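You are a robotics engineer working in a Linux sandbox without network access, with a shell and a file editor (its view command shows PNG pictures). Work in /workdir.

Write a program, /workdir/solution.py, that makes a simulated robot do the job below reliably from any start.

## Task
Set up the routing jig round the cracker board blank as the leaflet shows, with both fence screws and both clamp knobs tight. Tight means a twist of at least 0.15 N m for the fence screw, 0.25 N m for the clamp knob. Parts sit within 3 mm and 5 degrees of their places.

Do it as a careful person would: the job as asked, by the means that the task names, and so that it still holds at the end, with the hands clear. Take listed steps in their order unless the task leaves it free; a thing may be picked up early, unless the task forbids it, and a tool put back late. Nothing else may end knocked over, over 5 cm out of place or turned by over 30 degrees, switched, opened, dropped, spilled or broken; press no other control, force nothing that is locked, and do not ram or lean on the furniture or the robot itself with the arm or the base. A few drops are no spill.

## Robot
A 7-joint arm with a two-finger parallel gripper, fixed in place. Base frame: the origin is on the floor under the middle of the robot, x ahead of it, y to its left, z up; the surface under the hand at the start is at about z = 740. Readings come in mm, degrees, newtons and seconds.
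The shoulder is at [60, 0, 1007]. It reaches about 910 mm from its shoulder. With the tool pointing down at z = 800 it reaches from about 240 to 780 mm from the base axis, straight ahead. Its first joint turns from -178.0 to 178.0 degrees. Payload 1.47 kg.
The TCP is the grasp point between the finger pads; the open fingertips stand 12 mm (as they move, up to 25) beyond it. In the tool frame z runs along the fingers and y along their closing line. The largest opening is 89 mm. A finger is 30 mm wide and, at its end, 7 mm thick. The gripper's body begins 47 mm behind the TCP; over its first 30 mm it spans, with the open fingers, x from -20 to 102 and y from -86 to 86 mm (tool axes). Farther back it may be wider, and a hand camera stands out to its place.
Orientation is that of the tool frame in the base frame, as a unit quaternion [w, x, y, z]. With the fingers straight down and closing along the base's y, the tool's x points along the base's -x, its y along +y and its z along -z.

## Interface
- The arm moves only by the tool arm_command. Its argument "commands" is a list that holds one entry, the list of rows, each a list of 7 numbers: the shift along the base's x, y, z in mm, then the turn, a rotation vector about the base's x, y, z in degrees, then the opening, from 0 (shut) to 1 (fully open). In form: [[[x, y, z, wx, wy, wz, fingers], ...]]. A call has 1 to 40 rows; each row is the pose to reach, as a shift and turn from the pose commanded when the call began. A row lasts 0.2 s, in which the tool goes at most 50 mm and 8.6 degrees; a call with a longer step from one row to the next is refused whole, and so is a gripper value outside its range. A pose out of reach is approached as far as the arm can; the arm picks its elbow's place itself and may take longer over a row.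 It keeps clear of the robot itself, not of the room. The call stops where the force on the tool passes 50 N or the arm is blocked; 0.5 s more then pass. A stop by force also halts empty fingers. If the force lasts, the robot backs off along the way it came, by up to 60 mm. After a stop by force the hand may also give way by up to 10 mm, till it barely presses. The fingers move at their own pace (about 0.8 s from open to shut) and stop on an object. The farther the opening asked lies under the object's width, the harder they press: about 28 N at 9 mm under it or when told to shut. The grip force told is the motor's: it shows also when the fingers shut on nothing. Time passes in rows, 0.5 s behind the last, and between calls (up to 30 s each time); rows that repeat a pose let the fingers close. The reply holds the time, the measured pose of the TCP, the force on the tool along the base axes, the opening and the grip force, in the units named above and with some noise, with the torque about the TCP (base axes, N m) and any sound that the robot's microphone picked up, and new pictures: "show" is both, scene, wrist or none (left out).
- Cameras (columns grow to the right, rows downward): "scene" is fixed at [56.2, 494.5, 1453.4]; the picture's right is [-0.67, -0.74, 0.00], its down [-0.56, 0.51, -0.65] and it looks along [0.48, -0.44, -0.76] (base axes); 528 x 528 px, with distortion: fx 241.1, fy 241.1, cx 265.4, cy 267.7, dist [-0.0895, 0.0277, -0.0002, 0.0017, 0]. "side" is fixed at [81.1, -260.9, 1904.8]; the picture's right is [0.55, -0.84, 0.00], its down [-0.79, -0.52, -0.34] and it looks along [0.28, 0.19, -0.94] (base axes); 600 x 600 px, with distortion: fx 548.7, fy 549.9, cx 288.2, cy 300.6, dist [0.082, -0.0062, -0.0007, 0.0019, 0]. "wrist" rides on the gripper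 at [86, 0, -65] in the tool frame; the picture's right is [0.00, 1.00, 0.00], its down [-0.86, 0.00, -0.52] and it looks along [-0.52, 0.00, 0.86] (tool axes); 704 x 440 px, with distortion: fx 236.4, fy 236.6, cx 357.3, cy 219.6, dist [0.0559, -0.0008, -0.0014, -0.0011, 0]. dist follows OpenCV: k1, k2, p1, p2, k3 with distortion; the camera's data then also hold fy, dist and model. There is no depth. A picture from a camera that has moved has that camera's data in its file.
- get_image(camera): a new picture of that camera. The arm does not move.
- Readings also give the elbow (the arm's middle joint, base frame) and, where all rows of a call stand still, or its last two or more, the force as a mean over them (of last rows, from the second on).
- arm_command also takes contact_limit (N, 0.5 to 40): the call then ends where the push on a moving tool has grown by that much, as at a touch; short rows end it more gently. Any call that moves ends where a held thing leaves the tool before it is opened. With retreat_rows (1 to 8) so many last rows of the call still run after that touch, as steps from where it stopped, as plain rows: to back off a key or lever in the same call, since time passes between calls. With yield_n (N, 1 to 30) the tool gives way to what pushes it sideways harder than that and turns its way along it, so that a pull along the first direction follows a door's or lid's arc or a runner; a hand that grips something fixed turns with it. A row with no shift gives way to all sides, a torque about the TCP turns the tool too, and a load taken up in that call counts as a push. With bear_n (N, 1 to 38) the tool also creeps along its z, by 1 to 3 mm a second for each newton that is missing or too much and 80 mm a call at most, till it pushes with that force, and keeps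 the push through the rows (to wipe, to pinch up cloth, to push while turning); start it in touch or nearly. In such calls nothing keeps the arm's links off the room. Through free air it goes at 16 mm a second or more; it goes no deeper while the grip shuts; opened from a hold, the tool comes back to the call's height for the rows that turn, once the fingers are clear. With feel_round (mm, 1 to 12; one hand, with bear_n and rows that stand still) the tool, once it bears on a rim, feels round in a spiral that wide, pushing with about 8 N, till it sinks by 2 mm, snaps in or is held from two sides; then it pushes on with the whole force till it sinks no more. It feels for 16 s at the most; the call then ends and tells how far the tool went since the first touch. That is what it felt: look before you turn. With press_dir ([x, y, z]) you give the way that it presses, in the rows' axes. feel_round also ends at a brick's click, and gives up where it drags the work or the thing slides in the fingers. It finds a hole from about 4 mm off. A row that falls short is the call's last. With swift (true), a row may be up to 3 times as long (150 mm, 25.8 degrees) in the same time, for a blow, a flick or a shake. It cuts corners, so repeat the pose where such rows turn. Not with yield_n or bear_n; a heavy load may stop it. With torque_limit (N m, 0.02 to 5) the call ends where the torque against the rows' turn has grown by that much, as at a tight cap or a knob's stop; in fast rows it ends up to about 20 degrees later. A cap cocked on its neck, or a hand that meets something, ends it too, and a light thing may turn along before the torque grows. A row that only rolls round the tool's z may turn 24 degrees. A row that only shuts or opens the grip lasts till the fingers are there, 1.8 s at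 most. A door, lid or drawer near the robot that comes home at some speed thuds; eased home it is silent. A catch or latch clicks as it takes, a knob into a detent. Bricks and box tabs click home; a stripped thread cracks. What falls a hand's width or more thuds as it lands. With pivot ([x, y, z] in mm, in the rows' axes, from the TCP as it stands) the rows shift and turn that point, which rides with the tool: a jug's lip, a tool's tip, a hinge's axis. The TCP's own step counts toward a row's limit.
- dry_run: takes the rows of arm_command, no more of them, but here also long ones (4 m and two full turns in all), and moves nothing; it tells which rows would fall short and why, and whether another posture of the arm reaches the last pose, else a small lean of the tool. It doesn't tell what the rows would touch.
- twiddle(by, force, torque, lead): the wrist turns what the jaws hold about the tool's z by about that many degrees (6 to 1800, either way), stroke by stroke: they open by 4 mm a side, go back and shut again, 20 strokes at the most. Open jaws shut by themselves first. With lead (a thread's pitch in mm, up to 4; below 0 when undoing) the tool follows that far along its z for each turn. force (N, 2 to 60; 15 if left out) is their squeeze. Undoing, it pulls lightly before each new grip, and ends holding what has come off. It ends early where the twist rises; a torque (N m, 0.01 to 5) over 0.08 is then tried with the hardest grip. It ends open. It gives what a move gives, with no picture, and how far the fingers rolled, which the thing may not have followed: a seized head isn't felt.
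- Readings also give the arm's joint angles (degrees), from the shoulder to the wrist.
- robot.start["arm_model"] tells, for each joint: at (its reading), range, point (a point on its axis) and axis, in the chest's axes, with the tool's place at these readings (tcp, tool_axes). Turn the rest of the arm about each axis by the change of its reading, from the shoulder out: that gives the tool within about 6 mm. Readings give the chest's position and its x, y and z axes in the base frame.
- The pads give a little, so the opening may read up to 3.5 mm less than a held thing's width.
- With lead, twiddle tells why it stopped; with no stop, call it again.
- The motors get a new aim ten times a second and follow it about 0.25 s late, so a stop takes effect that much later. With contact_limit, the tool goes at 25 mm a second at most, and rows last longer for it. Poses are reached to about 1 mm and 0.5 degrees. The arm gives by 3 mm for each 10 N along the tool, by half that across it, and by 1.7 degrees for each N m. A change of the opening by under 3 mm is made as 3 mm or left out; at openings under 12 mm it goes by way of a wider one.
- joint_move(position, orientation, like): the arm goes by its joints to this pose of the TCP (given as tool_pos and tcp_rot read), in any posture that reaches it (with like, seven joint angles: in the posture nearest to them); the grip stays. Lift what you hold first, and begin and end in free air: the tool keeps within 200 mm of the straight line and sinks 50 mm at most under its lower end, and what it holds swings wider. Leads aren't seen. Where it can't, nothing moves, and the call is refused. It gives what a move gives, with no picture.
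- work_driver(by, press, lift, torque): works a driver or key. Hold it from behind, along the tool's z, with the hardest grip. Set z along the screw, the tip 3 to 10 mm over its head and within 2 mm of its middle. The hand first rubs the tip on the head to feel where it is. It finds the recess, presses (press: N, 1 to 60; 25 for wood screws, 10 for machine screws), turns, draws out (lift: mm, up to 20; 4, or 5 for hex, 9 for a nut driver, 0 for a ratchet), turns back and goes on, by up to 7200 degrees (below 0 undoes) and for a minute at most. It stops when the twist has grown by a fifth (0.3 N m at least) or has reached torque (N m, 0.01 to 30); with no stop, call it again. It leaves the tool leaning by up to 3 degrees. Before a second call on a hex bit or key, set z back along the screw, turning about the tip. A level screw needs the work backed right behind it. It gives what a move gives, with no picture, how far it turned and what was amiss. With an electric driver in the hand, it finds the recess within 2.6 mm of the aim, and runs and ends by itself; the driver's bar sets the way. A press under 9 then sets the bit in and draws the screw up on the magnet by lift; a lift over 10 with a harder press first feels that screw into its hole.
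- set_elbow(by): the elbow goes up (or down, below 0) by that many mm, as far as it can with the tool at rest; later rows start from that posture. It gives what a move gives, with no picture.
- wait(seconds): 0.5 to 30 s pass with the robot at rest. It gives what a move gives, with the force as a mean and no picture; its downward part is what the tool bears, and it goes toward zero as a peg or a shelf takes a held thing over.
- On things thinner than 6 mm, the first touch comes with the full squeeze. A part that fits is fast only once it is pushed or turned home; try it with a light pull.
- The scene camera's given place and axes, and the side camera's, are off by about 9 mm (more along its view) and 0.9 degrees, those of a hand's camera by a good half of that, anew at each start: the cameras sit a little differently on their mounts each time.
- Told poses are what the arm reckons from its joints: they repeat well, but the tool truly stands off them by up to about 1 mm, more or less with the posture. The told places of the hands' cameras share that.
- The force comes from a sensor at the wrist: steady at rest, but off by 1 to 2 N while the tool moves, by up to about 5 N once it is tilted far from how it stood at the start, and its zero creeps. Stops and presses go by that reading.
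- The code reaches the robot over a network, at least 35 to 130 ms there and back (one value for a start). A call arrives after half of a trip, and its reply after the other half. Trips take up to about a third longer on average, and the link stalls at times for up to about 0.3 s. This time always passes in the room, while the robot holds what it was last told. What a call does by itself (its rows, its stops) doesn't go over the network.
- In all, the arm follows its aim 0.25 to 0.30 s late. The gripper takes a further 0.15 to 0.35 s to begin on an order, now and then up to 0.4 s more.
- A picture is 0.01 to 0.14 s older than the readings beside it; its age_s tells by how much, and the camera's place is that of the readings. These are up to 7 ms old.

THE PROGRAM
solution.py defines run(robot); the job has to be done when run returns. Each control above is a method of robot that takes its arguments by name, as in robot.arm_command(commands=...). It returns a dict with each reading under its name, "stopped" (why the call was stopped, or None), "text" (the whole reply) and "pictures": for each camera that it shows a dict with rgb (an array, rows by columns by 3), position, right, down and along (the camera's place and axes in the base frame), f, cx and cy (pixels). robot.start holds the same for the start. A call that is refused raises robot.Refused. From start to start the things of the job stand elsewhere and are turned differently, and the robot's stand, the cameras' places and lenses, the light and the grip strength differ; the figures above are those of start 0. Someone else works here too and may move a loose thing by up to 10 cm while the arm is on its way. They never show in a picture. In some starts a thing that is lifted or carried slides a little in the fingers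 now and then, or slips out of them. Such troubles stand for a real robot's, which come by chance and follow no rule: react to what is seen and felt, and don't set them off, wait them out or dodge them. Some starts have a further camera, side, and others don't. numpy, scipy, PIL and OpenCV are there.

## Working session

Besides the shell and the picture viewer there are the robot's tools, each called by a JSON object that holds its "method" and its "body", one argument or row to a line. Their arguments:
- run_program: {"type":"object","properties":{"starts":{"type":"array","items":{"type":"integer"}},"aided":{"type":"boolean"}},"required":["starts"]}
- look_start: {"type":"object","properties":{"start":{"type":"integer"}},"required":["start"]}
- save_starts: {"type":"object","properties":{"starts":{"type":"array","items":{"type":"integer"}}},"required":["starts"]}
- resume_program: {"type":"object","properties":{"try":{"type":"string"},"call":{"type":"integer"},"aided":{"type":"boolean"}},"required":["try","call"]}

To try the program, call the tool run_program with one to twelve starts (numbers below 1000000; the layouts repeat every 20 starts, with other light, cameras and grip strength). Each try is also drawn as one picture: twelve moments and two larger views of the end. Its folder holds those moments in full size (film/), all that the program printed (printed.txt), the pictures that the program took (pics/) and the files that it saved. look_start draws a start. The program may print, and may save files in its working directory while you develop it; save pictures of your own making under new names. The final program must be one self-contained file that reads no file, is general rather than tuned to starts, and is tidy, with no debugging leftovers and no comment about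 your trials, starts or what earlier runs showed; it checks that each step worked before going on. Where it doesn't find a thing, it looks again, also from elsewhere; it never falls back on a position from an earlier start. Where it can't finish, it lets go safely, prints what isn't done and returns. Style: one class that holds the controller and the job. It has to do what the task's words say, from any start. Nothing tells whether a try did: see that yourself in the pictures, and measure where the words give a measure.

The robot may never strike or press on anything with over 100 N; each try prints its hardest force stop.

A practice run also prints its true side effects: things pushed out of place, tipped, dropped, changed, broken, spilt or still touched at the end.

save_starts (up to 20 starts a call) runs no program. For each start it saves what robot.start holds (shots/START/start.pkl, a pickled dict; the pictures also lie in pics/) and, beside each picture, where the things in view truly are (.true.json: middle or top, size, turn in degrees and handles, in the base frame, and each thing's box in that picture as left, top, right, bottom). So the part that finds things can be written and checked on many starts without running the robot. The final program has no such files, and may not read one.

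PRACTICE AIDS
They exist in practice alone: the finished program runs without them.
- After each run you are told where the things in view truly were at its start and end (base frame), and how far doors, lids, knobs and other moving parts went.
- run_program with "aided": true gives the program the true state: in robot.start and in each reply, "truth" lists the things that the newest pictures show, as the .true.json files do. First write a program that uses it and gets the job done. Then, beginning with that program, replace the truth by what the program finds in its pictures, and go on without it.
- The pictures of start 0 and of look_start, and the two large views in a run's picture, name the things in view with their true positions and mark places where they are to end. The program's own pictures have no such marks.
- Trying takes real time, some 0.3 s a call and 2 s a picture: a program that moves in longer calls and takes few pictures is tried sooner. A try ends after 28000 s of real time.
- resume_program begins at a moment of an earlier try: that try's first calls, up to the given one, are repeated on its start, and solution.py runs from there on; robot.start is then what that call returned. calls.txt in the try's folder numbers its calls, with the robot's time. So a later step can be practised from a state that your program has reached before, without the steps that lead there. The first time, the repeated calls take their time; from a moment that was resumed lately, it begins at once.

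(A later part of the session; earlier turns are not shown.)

```bash
cd /workdir; tail -n +151 all_truth.txt | sed 's/\.0//g; s/\[16, 16, 28\]//; s/\[22, 21, 45\]//; s/\[104, 28, 16\]//; s/\[13, 13, 34\]//; s/\[45, 39, 26\]//; s/\[280, [0-9]*, [0-9]*\]//; s/\[210, 52, 20\]//;s/\[464, 190, 86\]//'
```

```text
    orange tee hex key [545, -570, 797] [76, 20, 96] -90 0 [749, 845] 
== 9 [416.3, -62.9, 1066.3] [0, 0, 1, 0] [-0.1, -0.1, 1006.9] ['scene', 'wrist', 'side'] [  56.2  647.3 1452.3] 193.8 236.4 (440, 704, 3)
    routing jig base [392, 400, 783]  -45 0 [740, 826] 
    drilled fence [126, 407, 756]  -52 3 [740, 772] 
    stop peg [646, 88, 763]  14 0 [749, 777] 
    stop peg [588, -9, 763]  134 0 [749, 777] 
    stop peg [381, 162, 754]  -142 0 [740, 768] 
    cracker board blank [67, 639, 759]  -44 0 [749, 769] 
    trough template [156, 729, 767]  -44 0 [761, 773] 
    heel post [576, 141, 772]  -141 0 [749, 794] 
    hold-down bar [615, 170, 757]  -45 0 [749, 765] 
    heel post [549, 110, 772]  17 0 [749, 794] 
    hold-down bar [668, 223, 757]  -45 0 [749, 765] 
    fence screw [771, 122, 754]  -5 83 [744, 764] 
    fence screw [743, 26, 754]  84 83 [744, 764] 
    clamp knob [606, 50, 762]  -45 0 [749, 775] 
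    clamp knob [689, -18, 762]  -45 0 [749, 775] 
    second routing jig parts board [654, 103, 764] [300, 330, 49] -45 0 [740, 789] 
== 10 [456.3, -108.5, 1032.6] [0, -001, 1, 0] [0.1, -0.1, 1006.9] ['scene', 'wrist', 'side'] [  56.  -642.8 1296.4] 218.9 236.4 (440, 704, 3)
    routing jig base [460, -95, 783]  -90 0 [740, 826] 
    drilled fence [292, 320, 759]  -92 0 [749, 769] 
    stop peg [332, -252, 754]  33 0 [740, 768] 
    stop peg [289, -470, 763]  15 0 [749, 777] 
    stop peg [460, -530, 763]  143 0 [749, 777] 
    cracker board blank [390, 316, 759]  -92 0 [749, 769] 
    trough template [517, 311, 767]  -92 0 [761, 773] 
    heel post [352, -355, 772]  149 0 [749, 794] 
    hold-down bar [449, -428, 757]  -121 0 [749, 765] 
    heel post [373, -412, 772]  -178 0 [749, 794] 
    hold-down bar [530, -415, 757]  -90 0 [749, 765] 
    fence screw [328, -571, 754]  -132 83 [744, 764] 
    fence screw [300, -610, 766]  -90 0 [749, 783] 
    clamp knob [375, -515, 762]  -90 0 [749, 775] 
    clamp knob [366, -620, 762]  95 0 [749, 775] 
    leaflet [756, -54, 873] [420, 193, 265] -80 0 [740, 1005] 
== 11 [456.9, -70.9, 1048.6] [-001, -001, 1, 0] [0, 0.1, 1007] ['scene', 'wrist', 'side'] [ 397.2  642.1 1293.4] 215 236.4 (440, 704, 3)
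    routing jig base [460, 5, 783]  -90 0 [740, 826] 
    drilled fence [301, 431, 759]  93 0 [749, 769] 
    stop peg [287, -180, 748]  154 90 [738, 757] 
    stop peg [280, -292, 763]  -64 0 [749, 777] 
    stop peg [290, -369, 763]  -2 0 [749, 777] 
    cracker board blank [415, 431, 759]  -89 0 [749, 769] 
    trough template [541, 433, 767]  -89 0 [761, 773] 
    heel post [535, -271, 772]  113 0 [749, 794] 
    hold-down bar [455, -315, 757]  -90 0 [749, 765] 
    heel post [389, -354, 772]  144 0 [749, 794] 
    hold-down bar [553, -350, 757]  139 0 [749, 765] 
    fence screw [277, -457, 754]  135 83 [744, 764] 
    fence screw [544, -438, 754]  34 83 [744, 764] 
    clamp knob [429, -414, 762]  166 0 [749, 775] 
    clamp knob [419, -492, 762]  6 0 [749, 775] 
    leaflet [780, 62, 873] [420, 193, 265] -94 0 [740, 1005] 
== 12 [450.9, 104.9, 1035.1] [0, -001, 1, 0] [0.1, 0.2, 1007.3] ['scene', 'wrist', 'side'] [  57.3 -642.5 1295.7] 217.2 236.4 (440, 704, 3)
    routing jig base [510, -45, 783]  -90 0 [740, 826] 
    drilled fence [481, 388, 759]  -95 0 [749, 769] 
    stop peg [328, -256, 754]  73 0 [740, 768] 
    stop peg [327, -214, 754]  165 0 [740, 768] 
    stop peg [340, -408, 763]  -62 0 [749, 777] 
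    cracker board blank [579, 378, 759]  -95 0 [749, 769] 
    trough template [705, 367, 767]  -95 0 [761, 773] 
    heel post [358, -302, 772]  -48 0 [749, 794] 
    hold-down bar [505, -365, 757]  -90 0 [749, 765] 
    heel post [590, -404, 772]  -129 0 [749, 794] 
    hold-down bar [597, -342, 757]  -162 0 [749, 765] 
    fence screw [385, -563, 754]  -70 83 [744, 764] 
    fence screw [471, -540, 754]  -102 83 [744, 764] 
    clamp knob [414, -477, 762]  112 0 [749, 775] 
    clamp knob [428, -572, 762]  -101 0 [749, 775] 
    first routing jig parts board [603, 376, 750] [300, 330, 21] -95 0 [740, 761] 
== 13 [146.9, 390, 1041.3] [0, 001, 1, 0] [-0.1, 0, 1007.1] ['scene', 'wrist', 'side'] [ 221.5  646.4 1451. ] 226 236.4 (440, 704, 3)
    routing jig base [428, 364, 783]  -45 0 [740, 826] 
    drilled fence [44, 546, 759]  -39 0 [749, 769] 
    stop peg [464, 151, 754]  159 0 [740, 768] 
    stop peg [495, 69, 763]  34 0 [749, 777] 
    stop peg [552, -4, 763]  -88 0 [749, 777] 
    cracker board blank [106, 623, 759]  -39 0 [749, 769] 
    trough template [185, 721, 767]  -39 0 [761, 773] 
    heel post [541, 64, 772]  -148 0 [749, 794] 
    hold-down bar [651, 134, 757]  -45 0 [749, 765] 
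    heel post [597, 123, 772]  -70 0 [749, 794] 
    hold-down bar [707, 223, 757]  49 0 [749, 765] 
    fence screw [663, -122, 754]  -127 83 [744, 764] 
    fence screw [706, -119, 754]  -68 83 [744, 764] 
    clamp knob [665, 7, 762]  -45 0 [749, 775] 
    clamp knob [759, -49, 762]  -94 0 [749, 775] 
    first routing jig parts board [121, 641, 750] [300, 330, 21] -39 0 [740, 761] 
== 14 [352.9, -329.6, 1020.1] [0, 0, 1, 0] [-0.1, -0.1, 1007] ['scene', 'wrist', 'side'] [ 226.   643.1 1454.3] 276.3 236.4 (440, 704, 3)
    routing jig base [510, -45, 783]  -90 0 [740, 826] 
    drilled fence [342, 251, 759]  -93 0 [749, 769] 
    stop peg [335, -202, 754]  -174 0 [740, 768] 
    stop peg [336, -311, 763]  87 0 [749, 777] 
    stop peg [499, -475, 763]  157 0 [749, 777] 
    cracker board blank [478, 363, 759]  -93 0 [749, 769] 
    trough template [604, 357, 767]  -93 0 [761, 773] 
    heel post [435, -374, 772]  -16 0 [749, 794] 
    hold-down bar [507, -394, 757]  92 0 [749, 765] 
    heel post [456, -415, 772]  74 0 [749, 794] 
    hold-down bar [580, -365, 757]  -90 0 [749, 765] 
    fence screw [350, -500, 766]  -90 0 [749, 783] 
    fence screw [384, -541, 754]  127 83 [744, 764] 
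    clamp knob [425, -465, 762]  -90 0 [749, 775] 
    clamp knob [441, -560, 762]  42 0 [749, 775] 
    second routing jig parts board [485, -440, 764] [300, 330, 49] -90 0 [740, 789] 
== 15 [391.4, -16.7, 1070.1] [-001, 0, 1, 0] [-0.1, -0.1, 1007.1] ['scene', 'wrist', 'side'] [ 226.1 -643.9 1293.7] 222 236.4 (440, 704, 3)
    routing jig base [510, -145, 783]  -90 0 [740, 826] 
    drilled fence [357, 82, 758]  97 4 [740, 775] 
    stop peg [631, -438, 763]  -18 0 [749, 777] 
    stop peg [540, -554, 763]  12 0 [749, 777] 
    stop peg [321, -500, 763]  89 0 [749, 777] 
    cracker board blank [461, 250, 759]  -90 0 [749, 769] 
    trough template [587, 250, 767]  -90 0 [761, 773] 
    heel post [446, -509, 772]  175 0 [749, 794] 
    hold-down bar [505, -465, 757]  -90 0 [749, 765] 
    heel post [397, -480, 772]  -134 0 [749, 794] 
    hold-down bar [580, -465, 757]  -90 0 [749, 765] 
    fence screw [333, -582, 754]  165 83 [744, 764] 
    fence screw [366, -637, 754]  -126 83 [744, 764] 
    clamp knob [323, -317, 753]  6 0 [740, 766] 
    clamp knob [490, -594, 762]  20 0 [749, 775] 
    first routing jig parts board [485, 250, 750] [300, 330, 21] -90 0 [740, 761] 
== 16 [390.2, -175.2, 1110.5] [0, 0, 1, 0] [-0.1, 0.1, 1007] ['scene', 'wrist', 'side'] [  56.6 -645.8 1453. ] 220.6 236.4 (440, 704, 3)
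    routing jig base [510, 5, 783]  -90 0 [740, 826] 
    drilled fence [400, 378, 759]  108 0 [749, 769] 
    stop peg [376, -180, 754]  -122 0 [740, 768] 
    stop peg [324, -201, 754]  154 0 [740, 768] 
    stop peg [394, -406, 763]  166 0 [749, 777] 
    cracker board blank [512, 406, 759]  -89 0 [749, 769] 
    trough template [639, 409, 767]  -89 0 [761, 773] 
    heel post [438, -300, 772]  70 0 [749, 794] 
    hold-down bar [503, -326, 757]  -90 0 [749, 765] 
    heel post [375, -224, 763]  -138 0 [740, 785] 
    hold-down bar [596, -350, 757]  -41 0 [749, 765] 
    fence screw [420, -515, 754]  -55 83 [744, 764] 
    fence screw [376, -446, 754]  -164 83 [744, 764] 
    clamp knob [447, -425, 762]  -30 0 [749, 775] 
    clamp knob [478, -523, 762]  -122 0 [749, 775] 
    second routing jig parts board [483, -401, 764] [300, 330, 49] -90 0 [740, 789] 
== 17 [183.7, -416.4, 1108] [0, -001, 1, 0] [0.1, 0, 1006.9] ['scene', 'wrist', 'side'] [ 399.3  640.  1295.3] 247.1 236.4 (440, 704, 3)
    routing jig base [460, -95, 783]  -90 0 [740, 826] 
    drilled fence [301, 324, 759]  -91 0 [749, 769] 
    stop peg [589, -388, 763]  23 0 [749, 777] 
    stop peg [272, -259, 754]  51 0 [740, 768] 
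    stop peg [454, -500, 763]  -112 0 [749, 777] 
    cracker board blank [399, 323, 759]  -91 0 [749, 769] 
    trough template [526, 322, 767]  -91 0 [761, 773] 
    heel post [386, -396, 772]  57 0 [749, 794] 
    hold-down bar [455, -415, 757]  -90 0 [749, 765] 
    heel post [332, -427, 772]  -84 0 [749, 794] 
    hold-down bar [530, -415, 757]  -90 0 [749, 765] 
    fence screw [307, -585, 754]  179 83 [744, 764] 
    fence screw [441, -623, 754]  -155 83 [744, 764] 
    clamp knob [367, -499, 762]  -12 0 [749, 775] 
    clamp knob [332, -638, 762]  103 0 [749, 775] 
    orange tee hex key [495, -570, 797] [76, 20, 96] -90 0 [749, 845] 
== 18 [439, -304.5, 1026.4] [0, 0, 1, 0] [0, -0.2, 1006.9] ['scene', 'wrist', 'side'] [ 225.7  495.7 1292.6] 193.8 236.4 (440, 704, 3)
    routing jig base [510, 5, 783]  -90 0 [740, 826] 
    drilled fence [325, 435, 759]  -74 0 [749, 769] 
    stop peg [388, -186, 754]  -85 0 [740, 768] 
    stop peg [636, -321, 763]  -141 0 [749, 777] 
    stop peg [353, -209, 754]  -176 0 [740, 768] 
    cracker board blank [461, 400, 759]  -90 0 [749, 769] 
    trough template [587, 400, 767]  -90 0 [761, 773] 
    heel post [412, -294, 772]  115 0 [749, 794] 
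    hold-down bar [521, -339, 757]  -95 0 [749, 765] 
    heel post [464, -367, 772]  -63 0 [749, 794] 
    hold-down bar [596, -345, 757]  -95 0 [749, 765] 
    fence screw [613, -462, 754]  100 83 [744, 764] 
    fence screw [390, -481, 754]  -93 83 [744, 764] 
    clamp knob [351, -423, 762]  109 2 [748, 776] 
    clamp knob [444, -523, 762]  -27 0 [749, 775] 
    orange tee hex key [548, -497, 797] [76, 20, 96] -95 0 [749, 845] 
== 19 [435, 52.6, 1042.8] [001, -001, 1, -001] [0.1, -0.2, 1007.1] ['scene', 'wrist', 'side'] [ 399.5 -642.7 1292.7] 193.8 236.4 (440, 704, 3)
    routing jig base [510, -145, 783]  -90 0 [740, 826] 
    drilled fence [366, 214, 759]  -98 0 [749, 769] 
    stop peg [387, -347, 754]  -38 0 [740, 768] 
    stop peg [417, -556, 763]  50 0 [749, 777] 
    stop peg [361, -302, 754]  -59 0 [740, 768] 
    cracker board blank [476, 280, 759]  -85 0 [749, 769] 
    trough template [607, 260, 767]  -90 0 [761, 773] 
    heel post [417, -425, 772]  -90 0 [749, 794] 
    hold-down bar [505, -465, 757]  -90 0 [749, 765] 
    heel post [448, -492, 772]  -109 0 [749, 794] 
    hold-down bar [580, -465, 757]  -90 0 [749, 765] 
    fence screw [591, -614, 754]  -67 83 [744, 764] 
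    fence screw [343, -582, 754]  77 83 [744, 764] 
    clamp knob [324, -368, 753]  -154 0 [740, 766] 
    clamp knob [452, -676, 762]  -125 0 [749, 775] 
    first routing jig parts board [505, 260, 750] [300, 330, 21] -90 0 [740, 761] 
```

View /workdir/pics/all_scene.png

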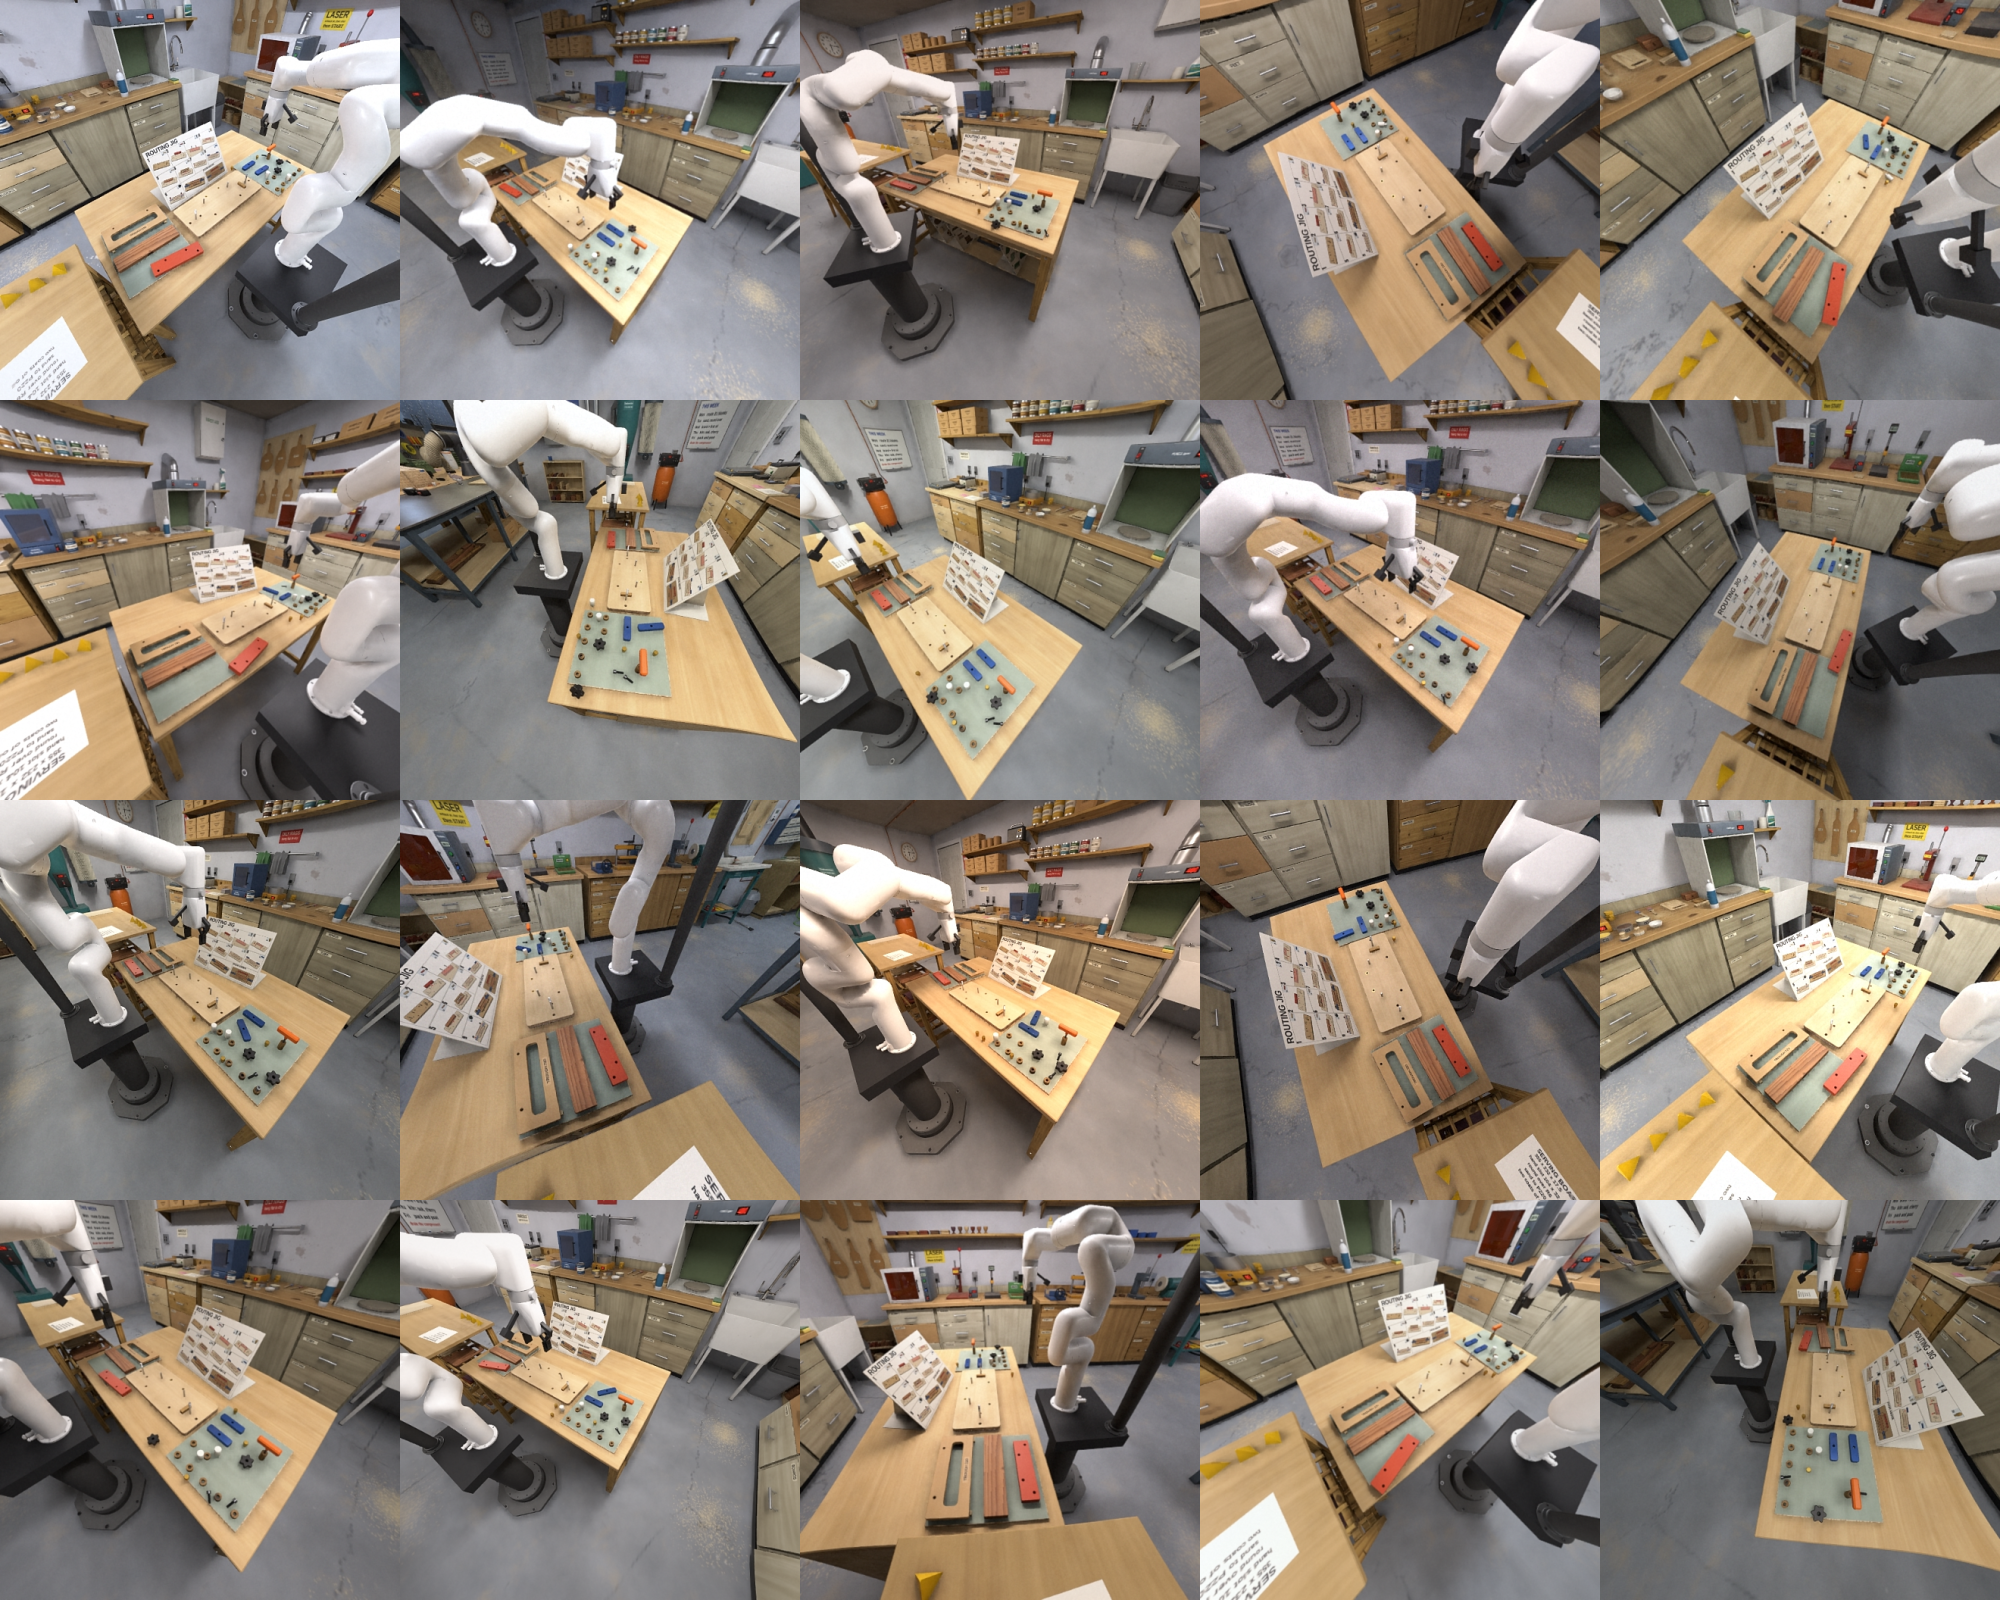

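View /workdir/pics/all_wrist.png

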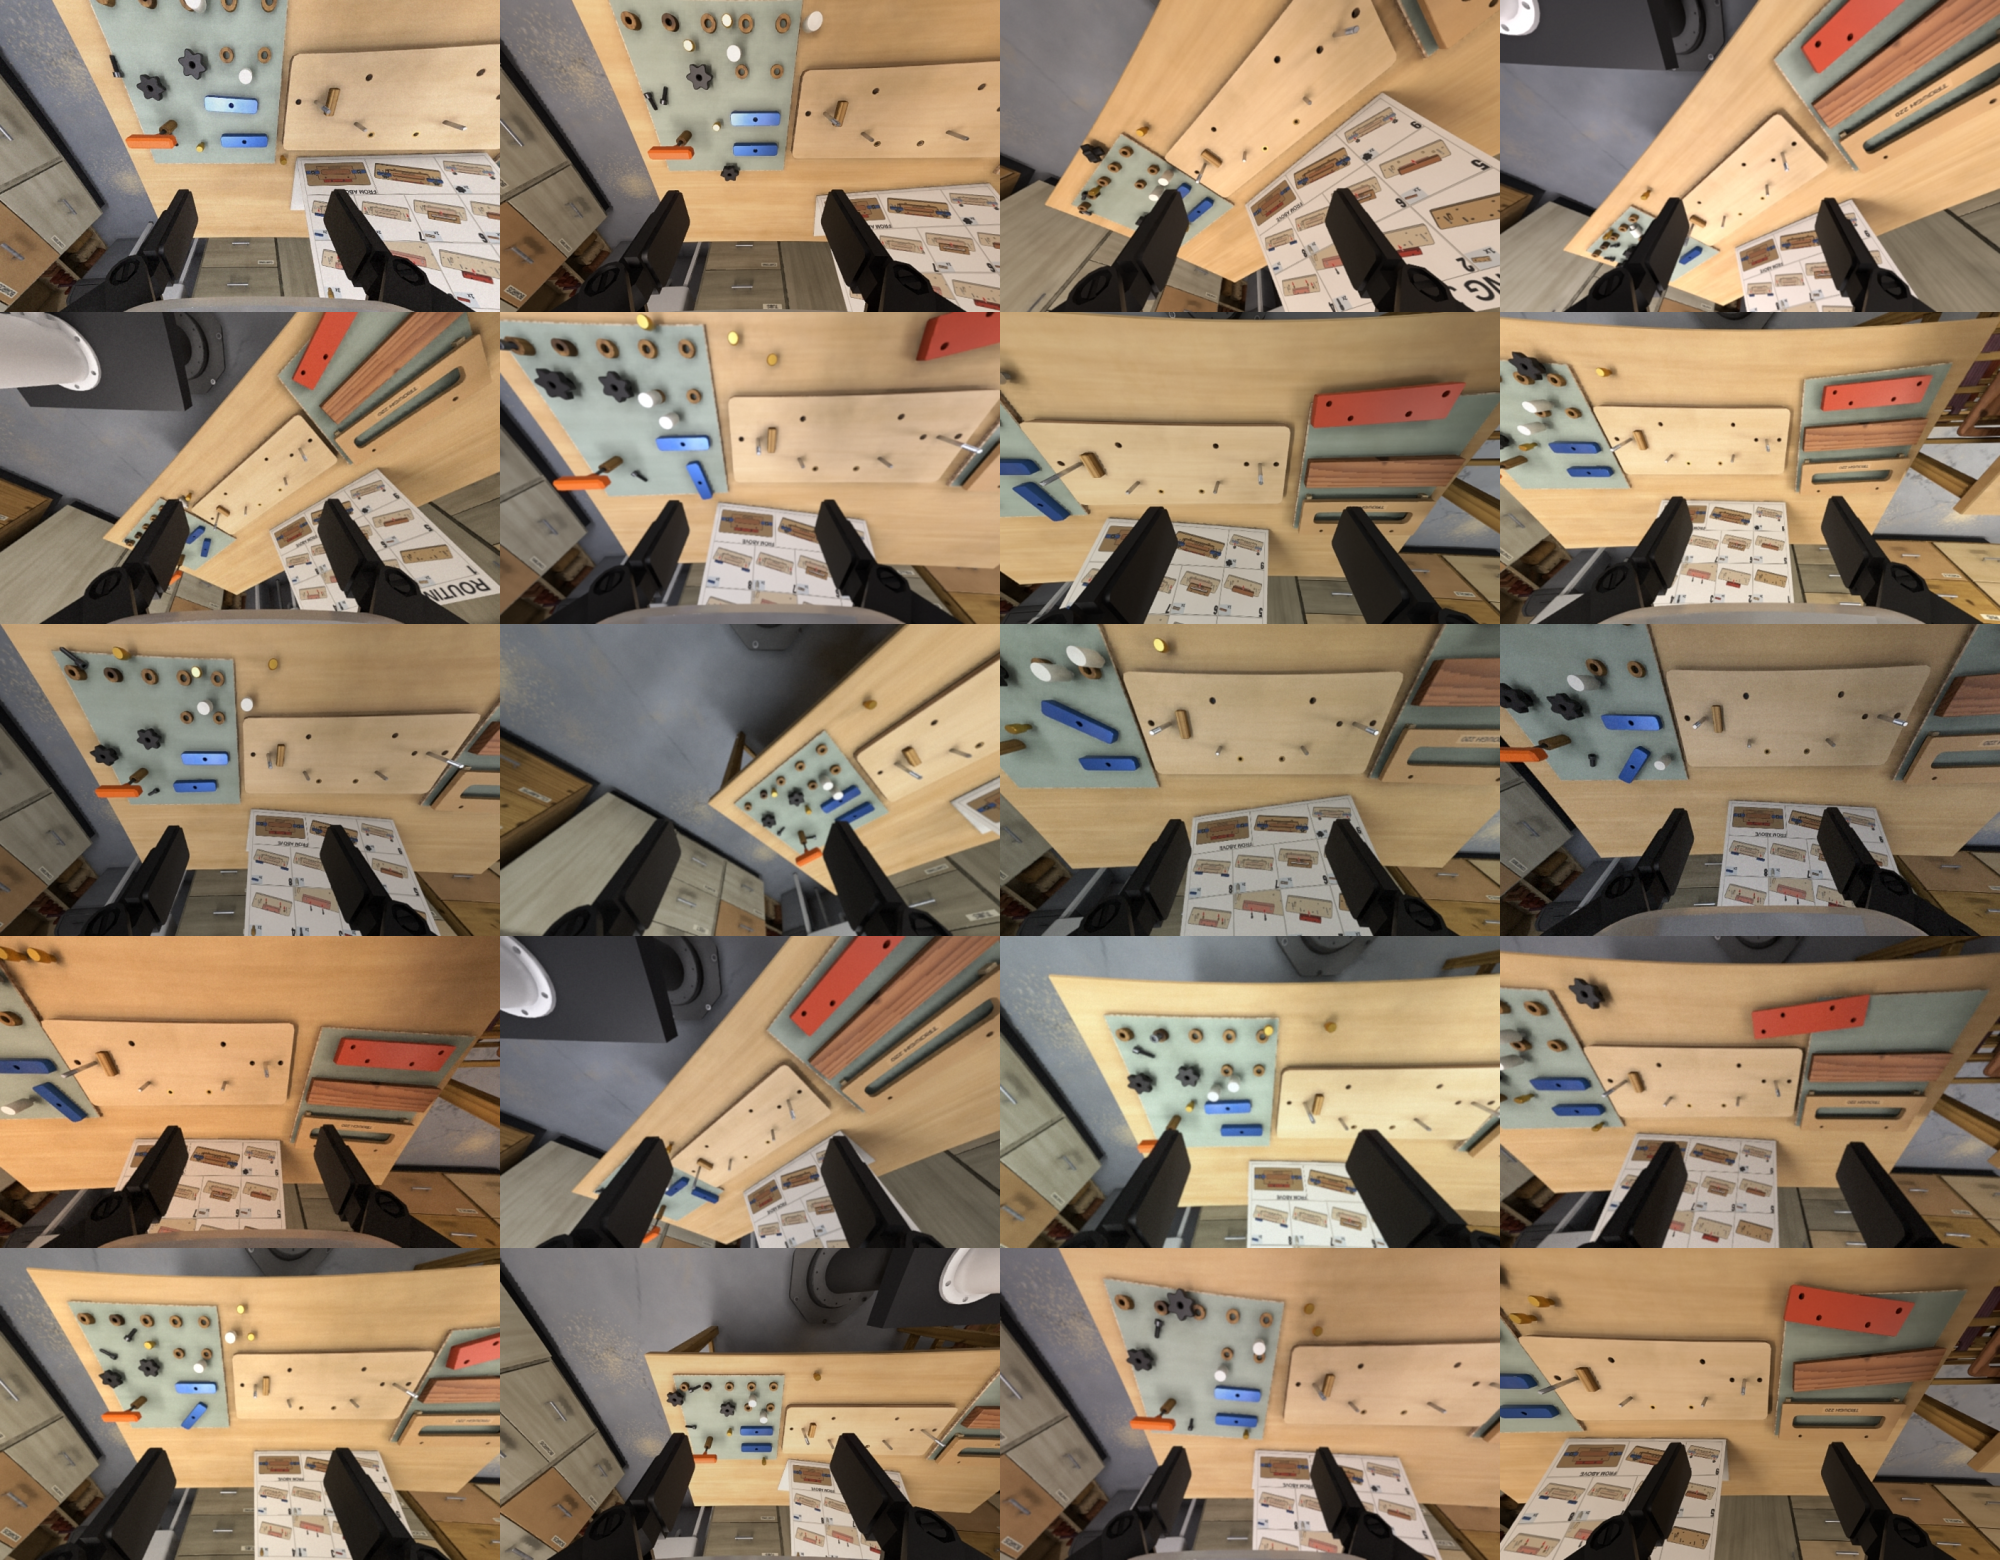

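```bash
mkdir -p /workdir/dev; cd /workdir; cat > dev/base.py <<'EOF'
import numpy as np, cv2, pickle, time
from scipy.spatial.transform import Rotation as Rot

def q2R(q): return Rot.from_quat([q[1],q[2],q[3],q[0]]).as_matrix()
def R2q(R):
    q=Rot.from_matrix(R).as_quat(); return [float(q[3]),float(q[0]),float(q[1]),float(q[2])]
def Rz(a): return Rot.from_euler('z',a,degrees=True).as_matrix()
def Ry(a): return Rot.from_euler('y',a,degrees=True).as_matrix()
def Rx(a): return Rot.from_euler('x',a,degrees=True).as_matrix()
DOWN=np.diag([-1.,1,-1])
CAM=np.array([86.,0,-65])
class B:
    def __init__(s,robot):
        s.r=robot; s.last=robot.start
        s.p=np.array(robot.start['tool_pos'],float); s.R=q2R(robot.start['tcp_rot']); s.g=1.0
        s.log=[]
    def move(s,p=None,R=None,g=None,show=None,step=45,**kw):
        p=s.p if p is None else np.array(p,float); R=s.R if R is None else R; g=s.g if g is None else g
        d=p-s.p; w=Rot.from_matrix(R@s.R.T).as_rotvec(degrees=True)
        n=int(max(1,np.ceil(np.linalg.norm(d)/step),np.ceil(np.linalg.norm(w)/8)))
        rows=[[*(d*k/n),*(w*k/n),g] for k in range(1,n+1)]
        rows=[[float(x) for x in r] for r in rows]
        if show: kw['show']=show
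        r=s.r.arm_command(commands=[rows],**kw)
        s.p=p; s.R=R; s.g=g; s.last=r
        print('move',np.round(p,1),'->',r['tool_pos'],r['tcp_rot'],r['stopped'],r['joint angles'],r['clock'])
        return r
    def pic(s,name,cam='wrist'):
        r=s.r.get_image(camera=cam)
        s.log.append((name,{k:v for k,v in r.items()}))
        return r
    def save(s): pickle.dump(s.log,open('log.pkl','wb'))
EOF
cat dev/base.py > solution.py; cat >> solution.py <<'EOF'
def run(robot):
    b=B(robot)
    print([a for a in dir(robot) if not a.startswith('_')])
    T=robot.start.get('truth')
    print(T)
    # leaflet at about (780,62), facing -x
    b.move([450,-100,1031])
    R=Ry(-35)@DOWN
    for y in (-70,60,190):
        for z in (1000,900):
            b.move([640,y,z],R)
            r=b.pic(f'leaf{y}_{z}')
    print(r['text'])
    b.move([450,0,1000],DOWN)
    b.save()
EOF
```

```text
(no output)
```

{"method": "run_program", "body": {
  "starts": [11],
  "aided": true
}}

```text
start 11: the program ran to its end; ended at 14 s after 14 calls; force stops 0; side effects: none; picture: runs/002_start11/film.png
truly, at the start (base frame, mm): routing jig base middle [460.0, 5.0, 783.0], turned -90.0 degrees; drilled fence middle [301.0, 431.0, 759.0], turned 93.0 degrees; stop peg middle [287.0, -180.0, 748.0], turned 154.0 degrees; stop peg middle [280.0, -292.0, 763.0], turned -64.0 degrees; stop peg middle [290.0, -369.0, 763.0], turned -2.0 degrees; cracker board blank middle [415.0, 431.0, 759.0], turned -89.0 degrees; trough template middle [541.0, 433.0, 767.0], turned -89.0 degrees; heel post middle [535.0, -271.0, 772.0], turned 113.0 degrees; hold-down bar middle [455.0, -315.0, 757.0], turned -90.0 degrees; heel post middle [389.0, -354.0, 772.0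], turned 144.0 degrees; hold-down bar middle [553.0, -350.0, 757.0], turned 139.0 degrees; fence screw middle [277.0, -457.0, 754.0], turned 135.0 degrees; fence screw middle [544.0, -438.0, 754.0], turned 34.0 degrees; clamp knob middle [429.0, -414.0, 762.0], turned 166.0 degrees; clamp knob middle [419.0, -492.0, 762.0], turned 6.0 degrees; leaflet middle [780.0, 62.0, 873.0], turned -94.0 degrees
truly, at the end (base frame, mm): routing jig base middle [460.0, 5.0, 783.0], turned -90.0 degrees; drilled fence middle [301.0, 431.0, 759.0], turned 93.0 degrees; stop peg middle [287.0, -180.0, 748.0], turned 154.0 degrees; stop peg middle [280.0, -292.0, 763.0], turned -64.0 degrees; stop peg middle [290.0, -369.0, 763.0], turned -2.0 degrees; cracker board blank middle [415.0, 431.0, 759.0], turned -89.0 degrees; trough template middle [541.0, 433.0, 767.0], turned -89.0 degrees; heel post middle [535.0, -271.0, 772.0], turned 113.0 degrees; hold-down bar middle [455.0, -315.0, 757.0], turned -90.0 degrees; heel post middle [389.0, -354.0, 772.0], turned 144.0 degrees; hold-down bar middle [553.0, -350.0, 757.0], turned 139.0 degrees; fence screw middle [277.0, -457.0, 754.0], turned 135.0 degrees; fence screw middle [544.0, -438.0, 754.0], turned 34.0 degrees; clamp knob middle [429.0, -414.0, 762.0], turned 166.0 degrees; clamp knob middle [419.0, -492.0, 762.0], turned 6.0 degrees; leaflet middle [780.0, 62.0, 873.0], turned -94.0 degrees
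9.0, 769.0]}, {'name': 'trough template', 'centre': [541.0, 433.0, 767.0], 'size': [280.0, 113.0, 12.0], 'yaw': -89.0, 'tilt': 0, 'foot_top_z': [761.0, 773.0]}, {'name': 'heel post', 'centre': [535.0, -271.0, 772.0], 'size': [22.0, 21.0, 45.0], 'yaw': 113.0, 'tilt': 0, 'foot_top_z': [749.0, 794.0]}, {'name': 'hold-down bar', 'centre': [455.0, -315.0, 757.0], 'size': [104.0, 28.0, 16.0], 'yaw': -90.0, 'tilt': 0, 'foot_top_z': [749.0, 765.0]}, {'name': 'heel post', 'centre': [389.0, -354.0, 772.0], 'size': [22.0, 21.0, 45.0], 'yaw': 144.0, 'tilt': 0, 'foot_top_z': [749.0, 794.0]}, {'name': 'hold-down bar', 'centre': [553.0, -350.0, 757.0], 'size': [104.0, 28.0, 16.0], 'yaw': 139.0, 'tilt': 0, 'foot_top_z': [749.0, 765.0]}, {'name': 'fence screw', 'centre': [277.0, -457.0, 754.0], 'size': [13.0, 13.0, 34.0], 'yaw': 135.0, 'tilt': 83, 'foot_top_z': [744.0, 764.0]}, {'name': 'fence screw', 'centre': [544.0, -438.0, 754.0], 'size': [13.0, 13.0, 34.0], 'yaw': 34.0, 'tilt': 83, 'foot_top_z': [744.0, 764.0]}, {'name': 'clamp knob', 'centre': [429.0, -414.0, 762.0], 'size': [45.0, 39.0, 26.0], 'yaw': 166.0, 'tilt': 0, 'foot_top_z': [749.0, 775.0]}, {'name': 'clamp knob', 'centre': [419.0, -492.0, 762.0], 'size': [45.0, 39.0, 26.0], 'yaw': 6.0, 'tilt': 0, 'foot_top_z': [749.0, 775.0]}, {'name': 'leaflet', 'centre': [780.0, 62.0, 873.0], 'size': [420.0, 193.0, 265.0], 'yaw': -94.0, 'tilt': 0, 'foot_top_z': [740.0, 1005.0]}]
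move [ 450. -100. 1031.] -> [449.5, -100.3, 1030.1] [-0.001, -0.001, 1.0, 0.001] None [-40.7, -16.1, 23.1, 121.7, 6.6, 73.4, 159.6] 0.8
move [ 640.  -70. 1000.] -> [640.0, -70.3, 999.9] [0.298, 0.0, 0.955, -0.001] None [-35.5, 1.5, 28.3, 124.4, 9.9, 20.1, 164.4] 2.4
move [640. -70. 900.] -> [639.9, -69.6, 899.1] [0.299, -0.001, 0.954, -0.001] None [-30.1, 12.8, 23.1, 130.6, 2.0, 3.1, 168.9] 3.8
move [ 640.   60. 1000.] -> [640.5, 60.0, 1000.0] [0.3, -0.001, 0.954, -0.001] None [89.3, 10.8, -83.8, 124.5, 16.2, 20.2, 175.5] 5.8
move [640.  60. 900.] -> [640.0, 59.3, 900.0] [0.301, 0.001, 0.954, -0.001] None [58.3, 19.1, -48.2, 127.7, 44.5, 7.0, 153.4] 7.1
move [ 640.  190. 1000.] -> [641.0, 188.4, 999.7] [0.301, 0.0, 0.954, -0.001] None [95.3, 39.4, -85.2, 114.0, 49.8, 34.1, 168.3] 9.3
move [640. 190. 900.] -> [640.2, 190.4, 900.6] [0.301, 0.0, 0.954, -0.001] None [85.8, 41.3, -68.0, 117.9, 61.3, 21.0, 160.7] 11.4
taken
move [ 450.    0. 1000.] -> [449.6, -0.0, 999.9] [0.0, 0.001, 1.0, 0.001] None [111.1, 34.3, -123.5, 126.8, 29.0, 75.8, 154.8] 13.6
```

```bash
cd /workdir; ls -R runs/002_start11; cat runs/002_start11/calls.txt | cut -c1-200; head -c 600 runs/002_start11/printed.txt; python3 -c "
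import pickle,cv2,numpy as np
L=pickle.load(open('runs/002_start11/log.pkl','rb'))
print(L[0][1].keys())
ims=[cv2.cvtColor(r['pictures']['wrist']['rgb'],cv2.COLOR_RGB2BGR)[::-1,::-1] for n,r in L]
cv2.imwrite('pics/a.png',np.vstack([np.hstack([ims[4],ims[2],ims[0]]),np.hstack([ims[5],ims[3],ims[1]])]))
"
```

```text
runs/002_start11:
calls.txt
film
film.png
log.pkl
pics
printed.txt
solution.py

runs/002_start11/film:
00_0s.png
01_0s.png
02_6s.png
03_6s.png
04_6s.png
05_6s.png
06_11s.png
07_11s.png
08_11s.png
09_11s.png
10_14s.png
11_14s.png

runs/002_start11/pics:
000_scene.json
000_scene.png
000_side.json
000_side.png
000_wrist.json
000_wrist.png
003_wrist.json
003_wrist.png
005_wrist.json
005_wrist.png
008_wrist.json
008_wrist.png
010_wrist.json
010_wrist.png
012_wrist.json
012_wrist.png
015_wrist.json
015_wrist.png
1 0.8 s arm_command
2 2.4 s arm_command
3 2.5 s get_image
4 3.8 s arm_command
5 3.9 s get_image
6 5.8 s arm_command
7 5.9 s get_image
8 7.1 s arm_command
9 7.1 s get_image
10 9.3 s arm_command
11 9.4 s get_image
12 11.4 s arm_command
13 11.4 s get_image
14 13.6 s arm_command
['Refused', 'start']
[{'name': 'routing jig base', 'centre': [460.0, 5.0, 783.0], 'size': [464.0, 190.0, 86.0], 'yaw': -90.0, 'tilt': 0, 'foot_top_z': [740.0, 826.0]}, {'name': 'drilled fence', 'centre': [301.0, 431.0, 759.0], 'size': [210.0, 52.0, 20.0], 'yaw': 93.0, 'tilt': 0, 'foot_top_z': [749.0, 769.0]}, {'name': 'stop peg', 'centre': [287.0, -180.0, 748.0], 'size': [16.0, 16.0, 28.0], 'yaw': 154.0, 'tilt': 90, 'foot_top_z': [738.0, 757.0]}, {'name': 'stop peg', 'centre': [280.0, -292.0, 763.0], 'size': [16.0, 16.0, 28.0], 'yaw': -64.0, 'tilt': 0, 'foot_top_z': [749.0, 777.0]}, {'name': 'dict_keys(['stopped', 'text', 'taken', 'truth', 'pictures'])
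```

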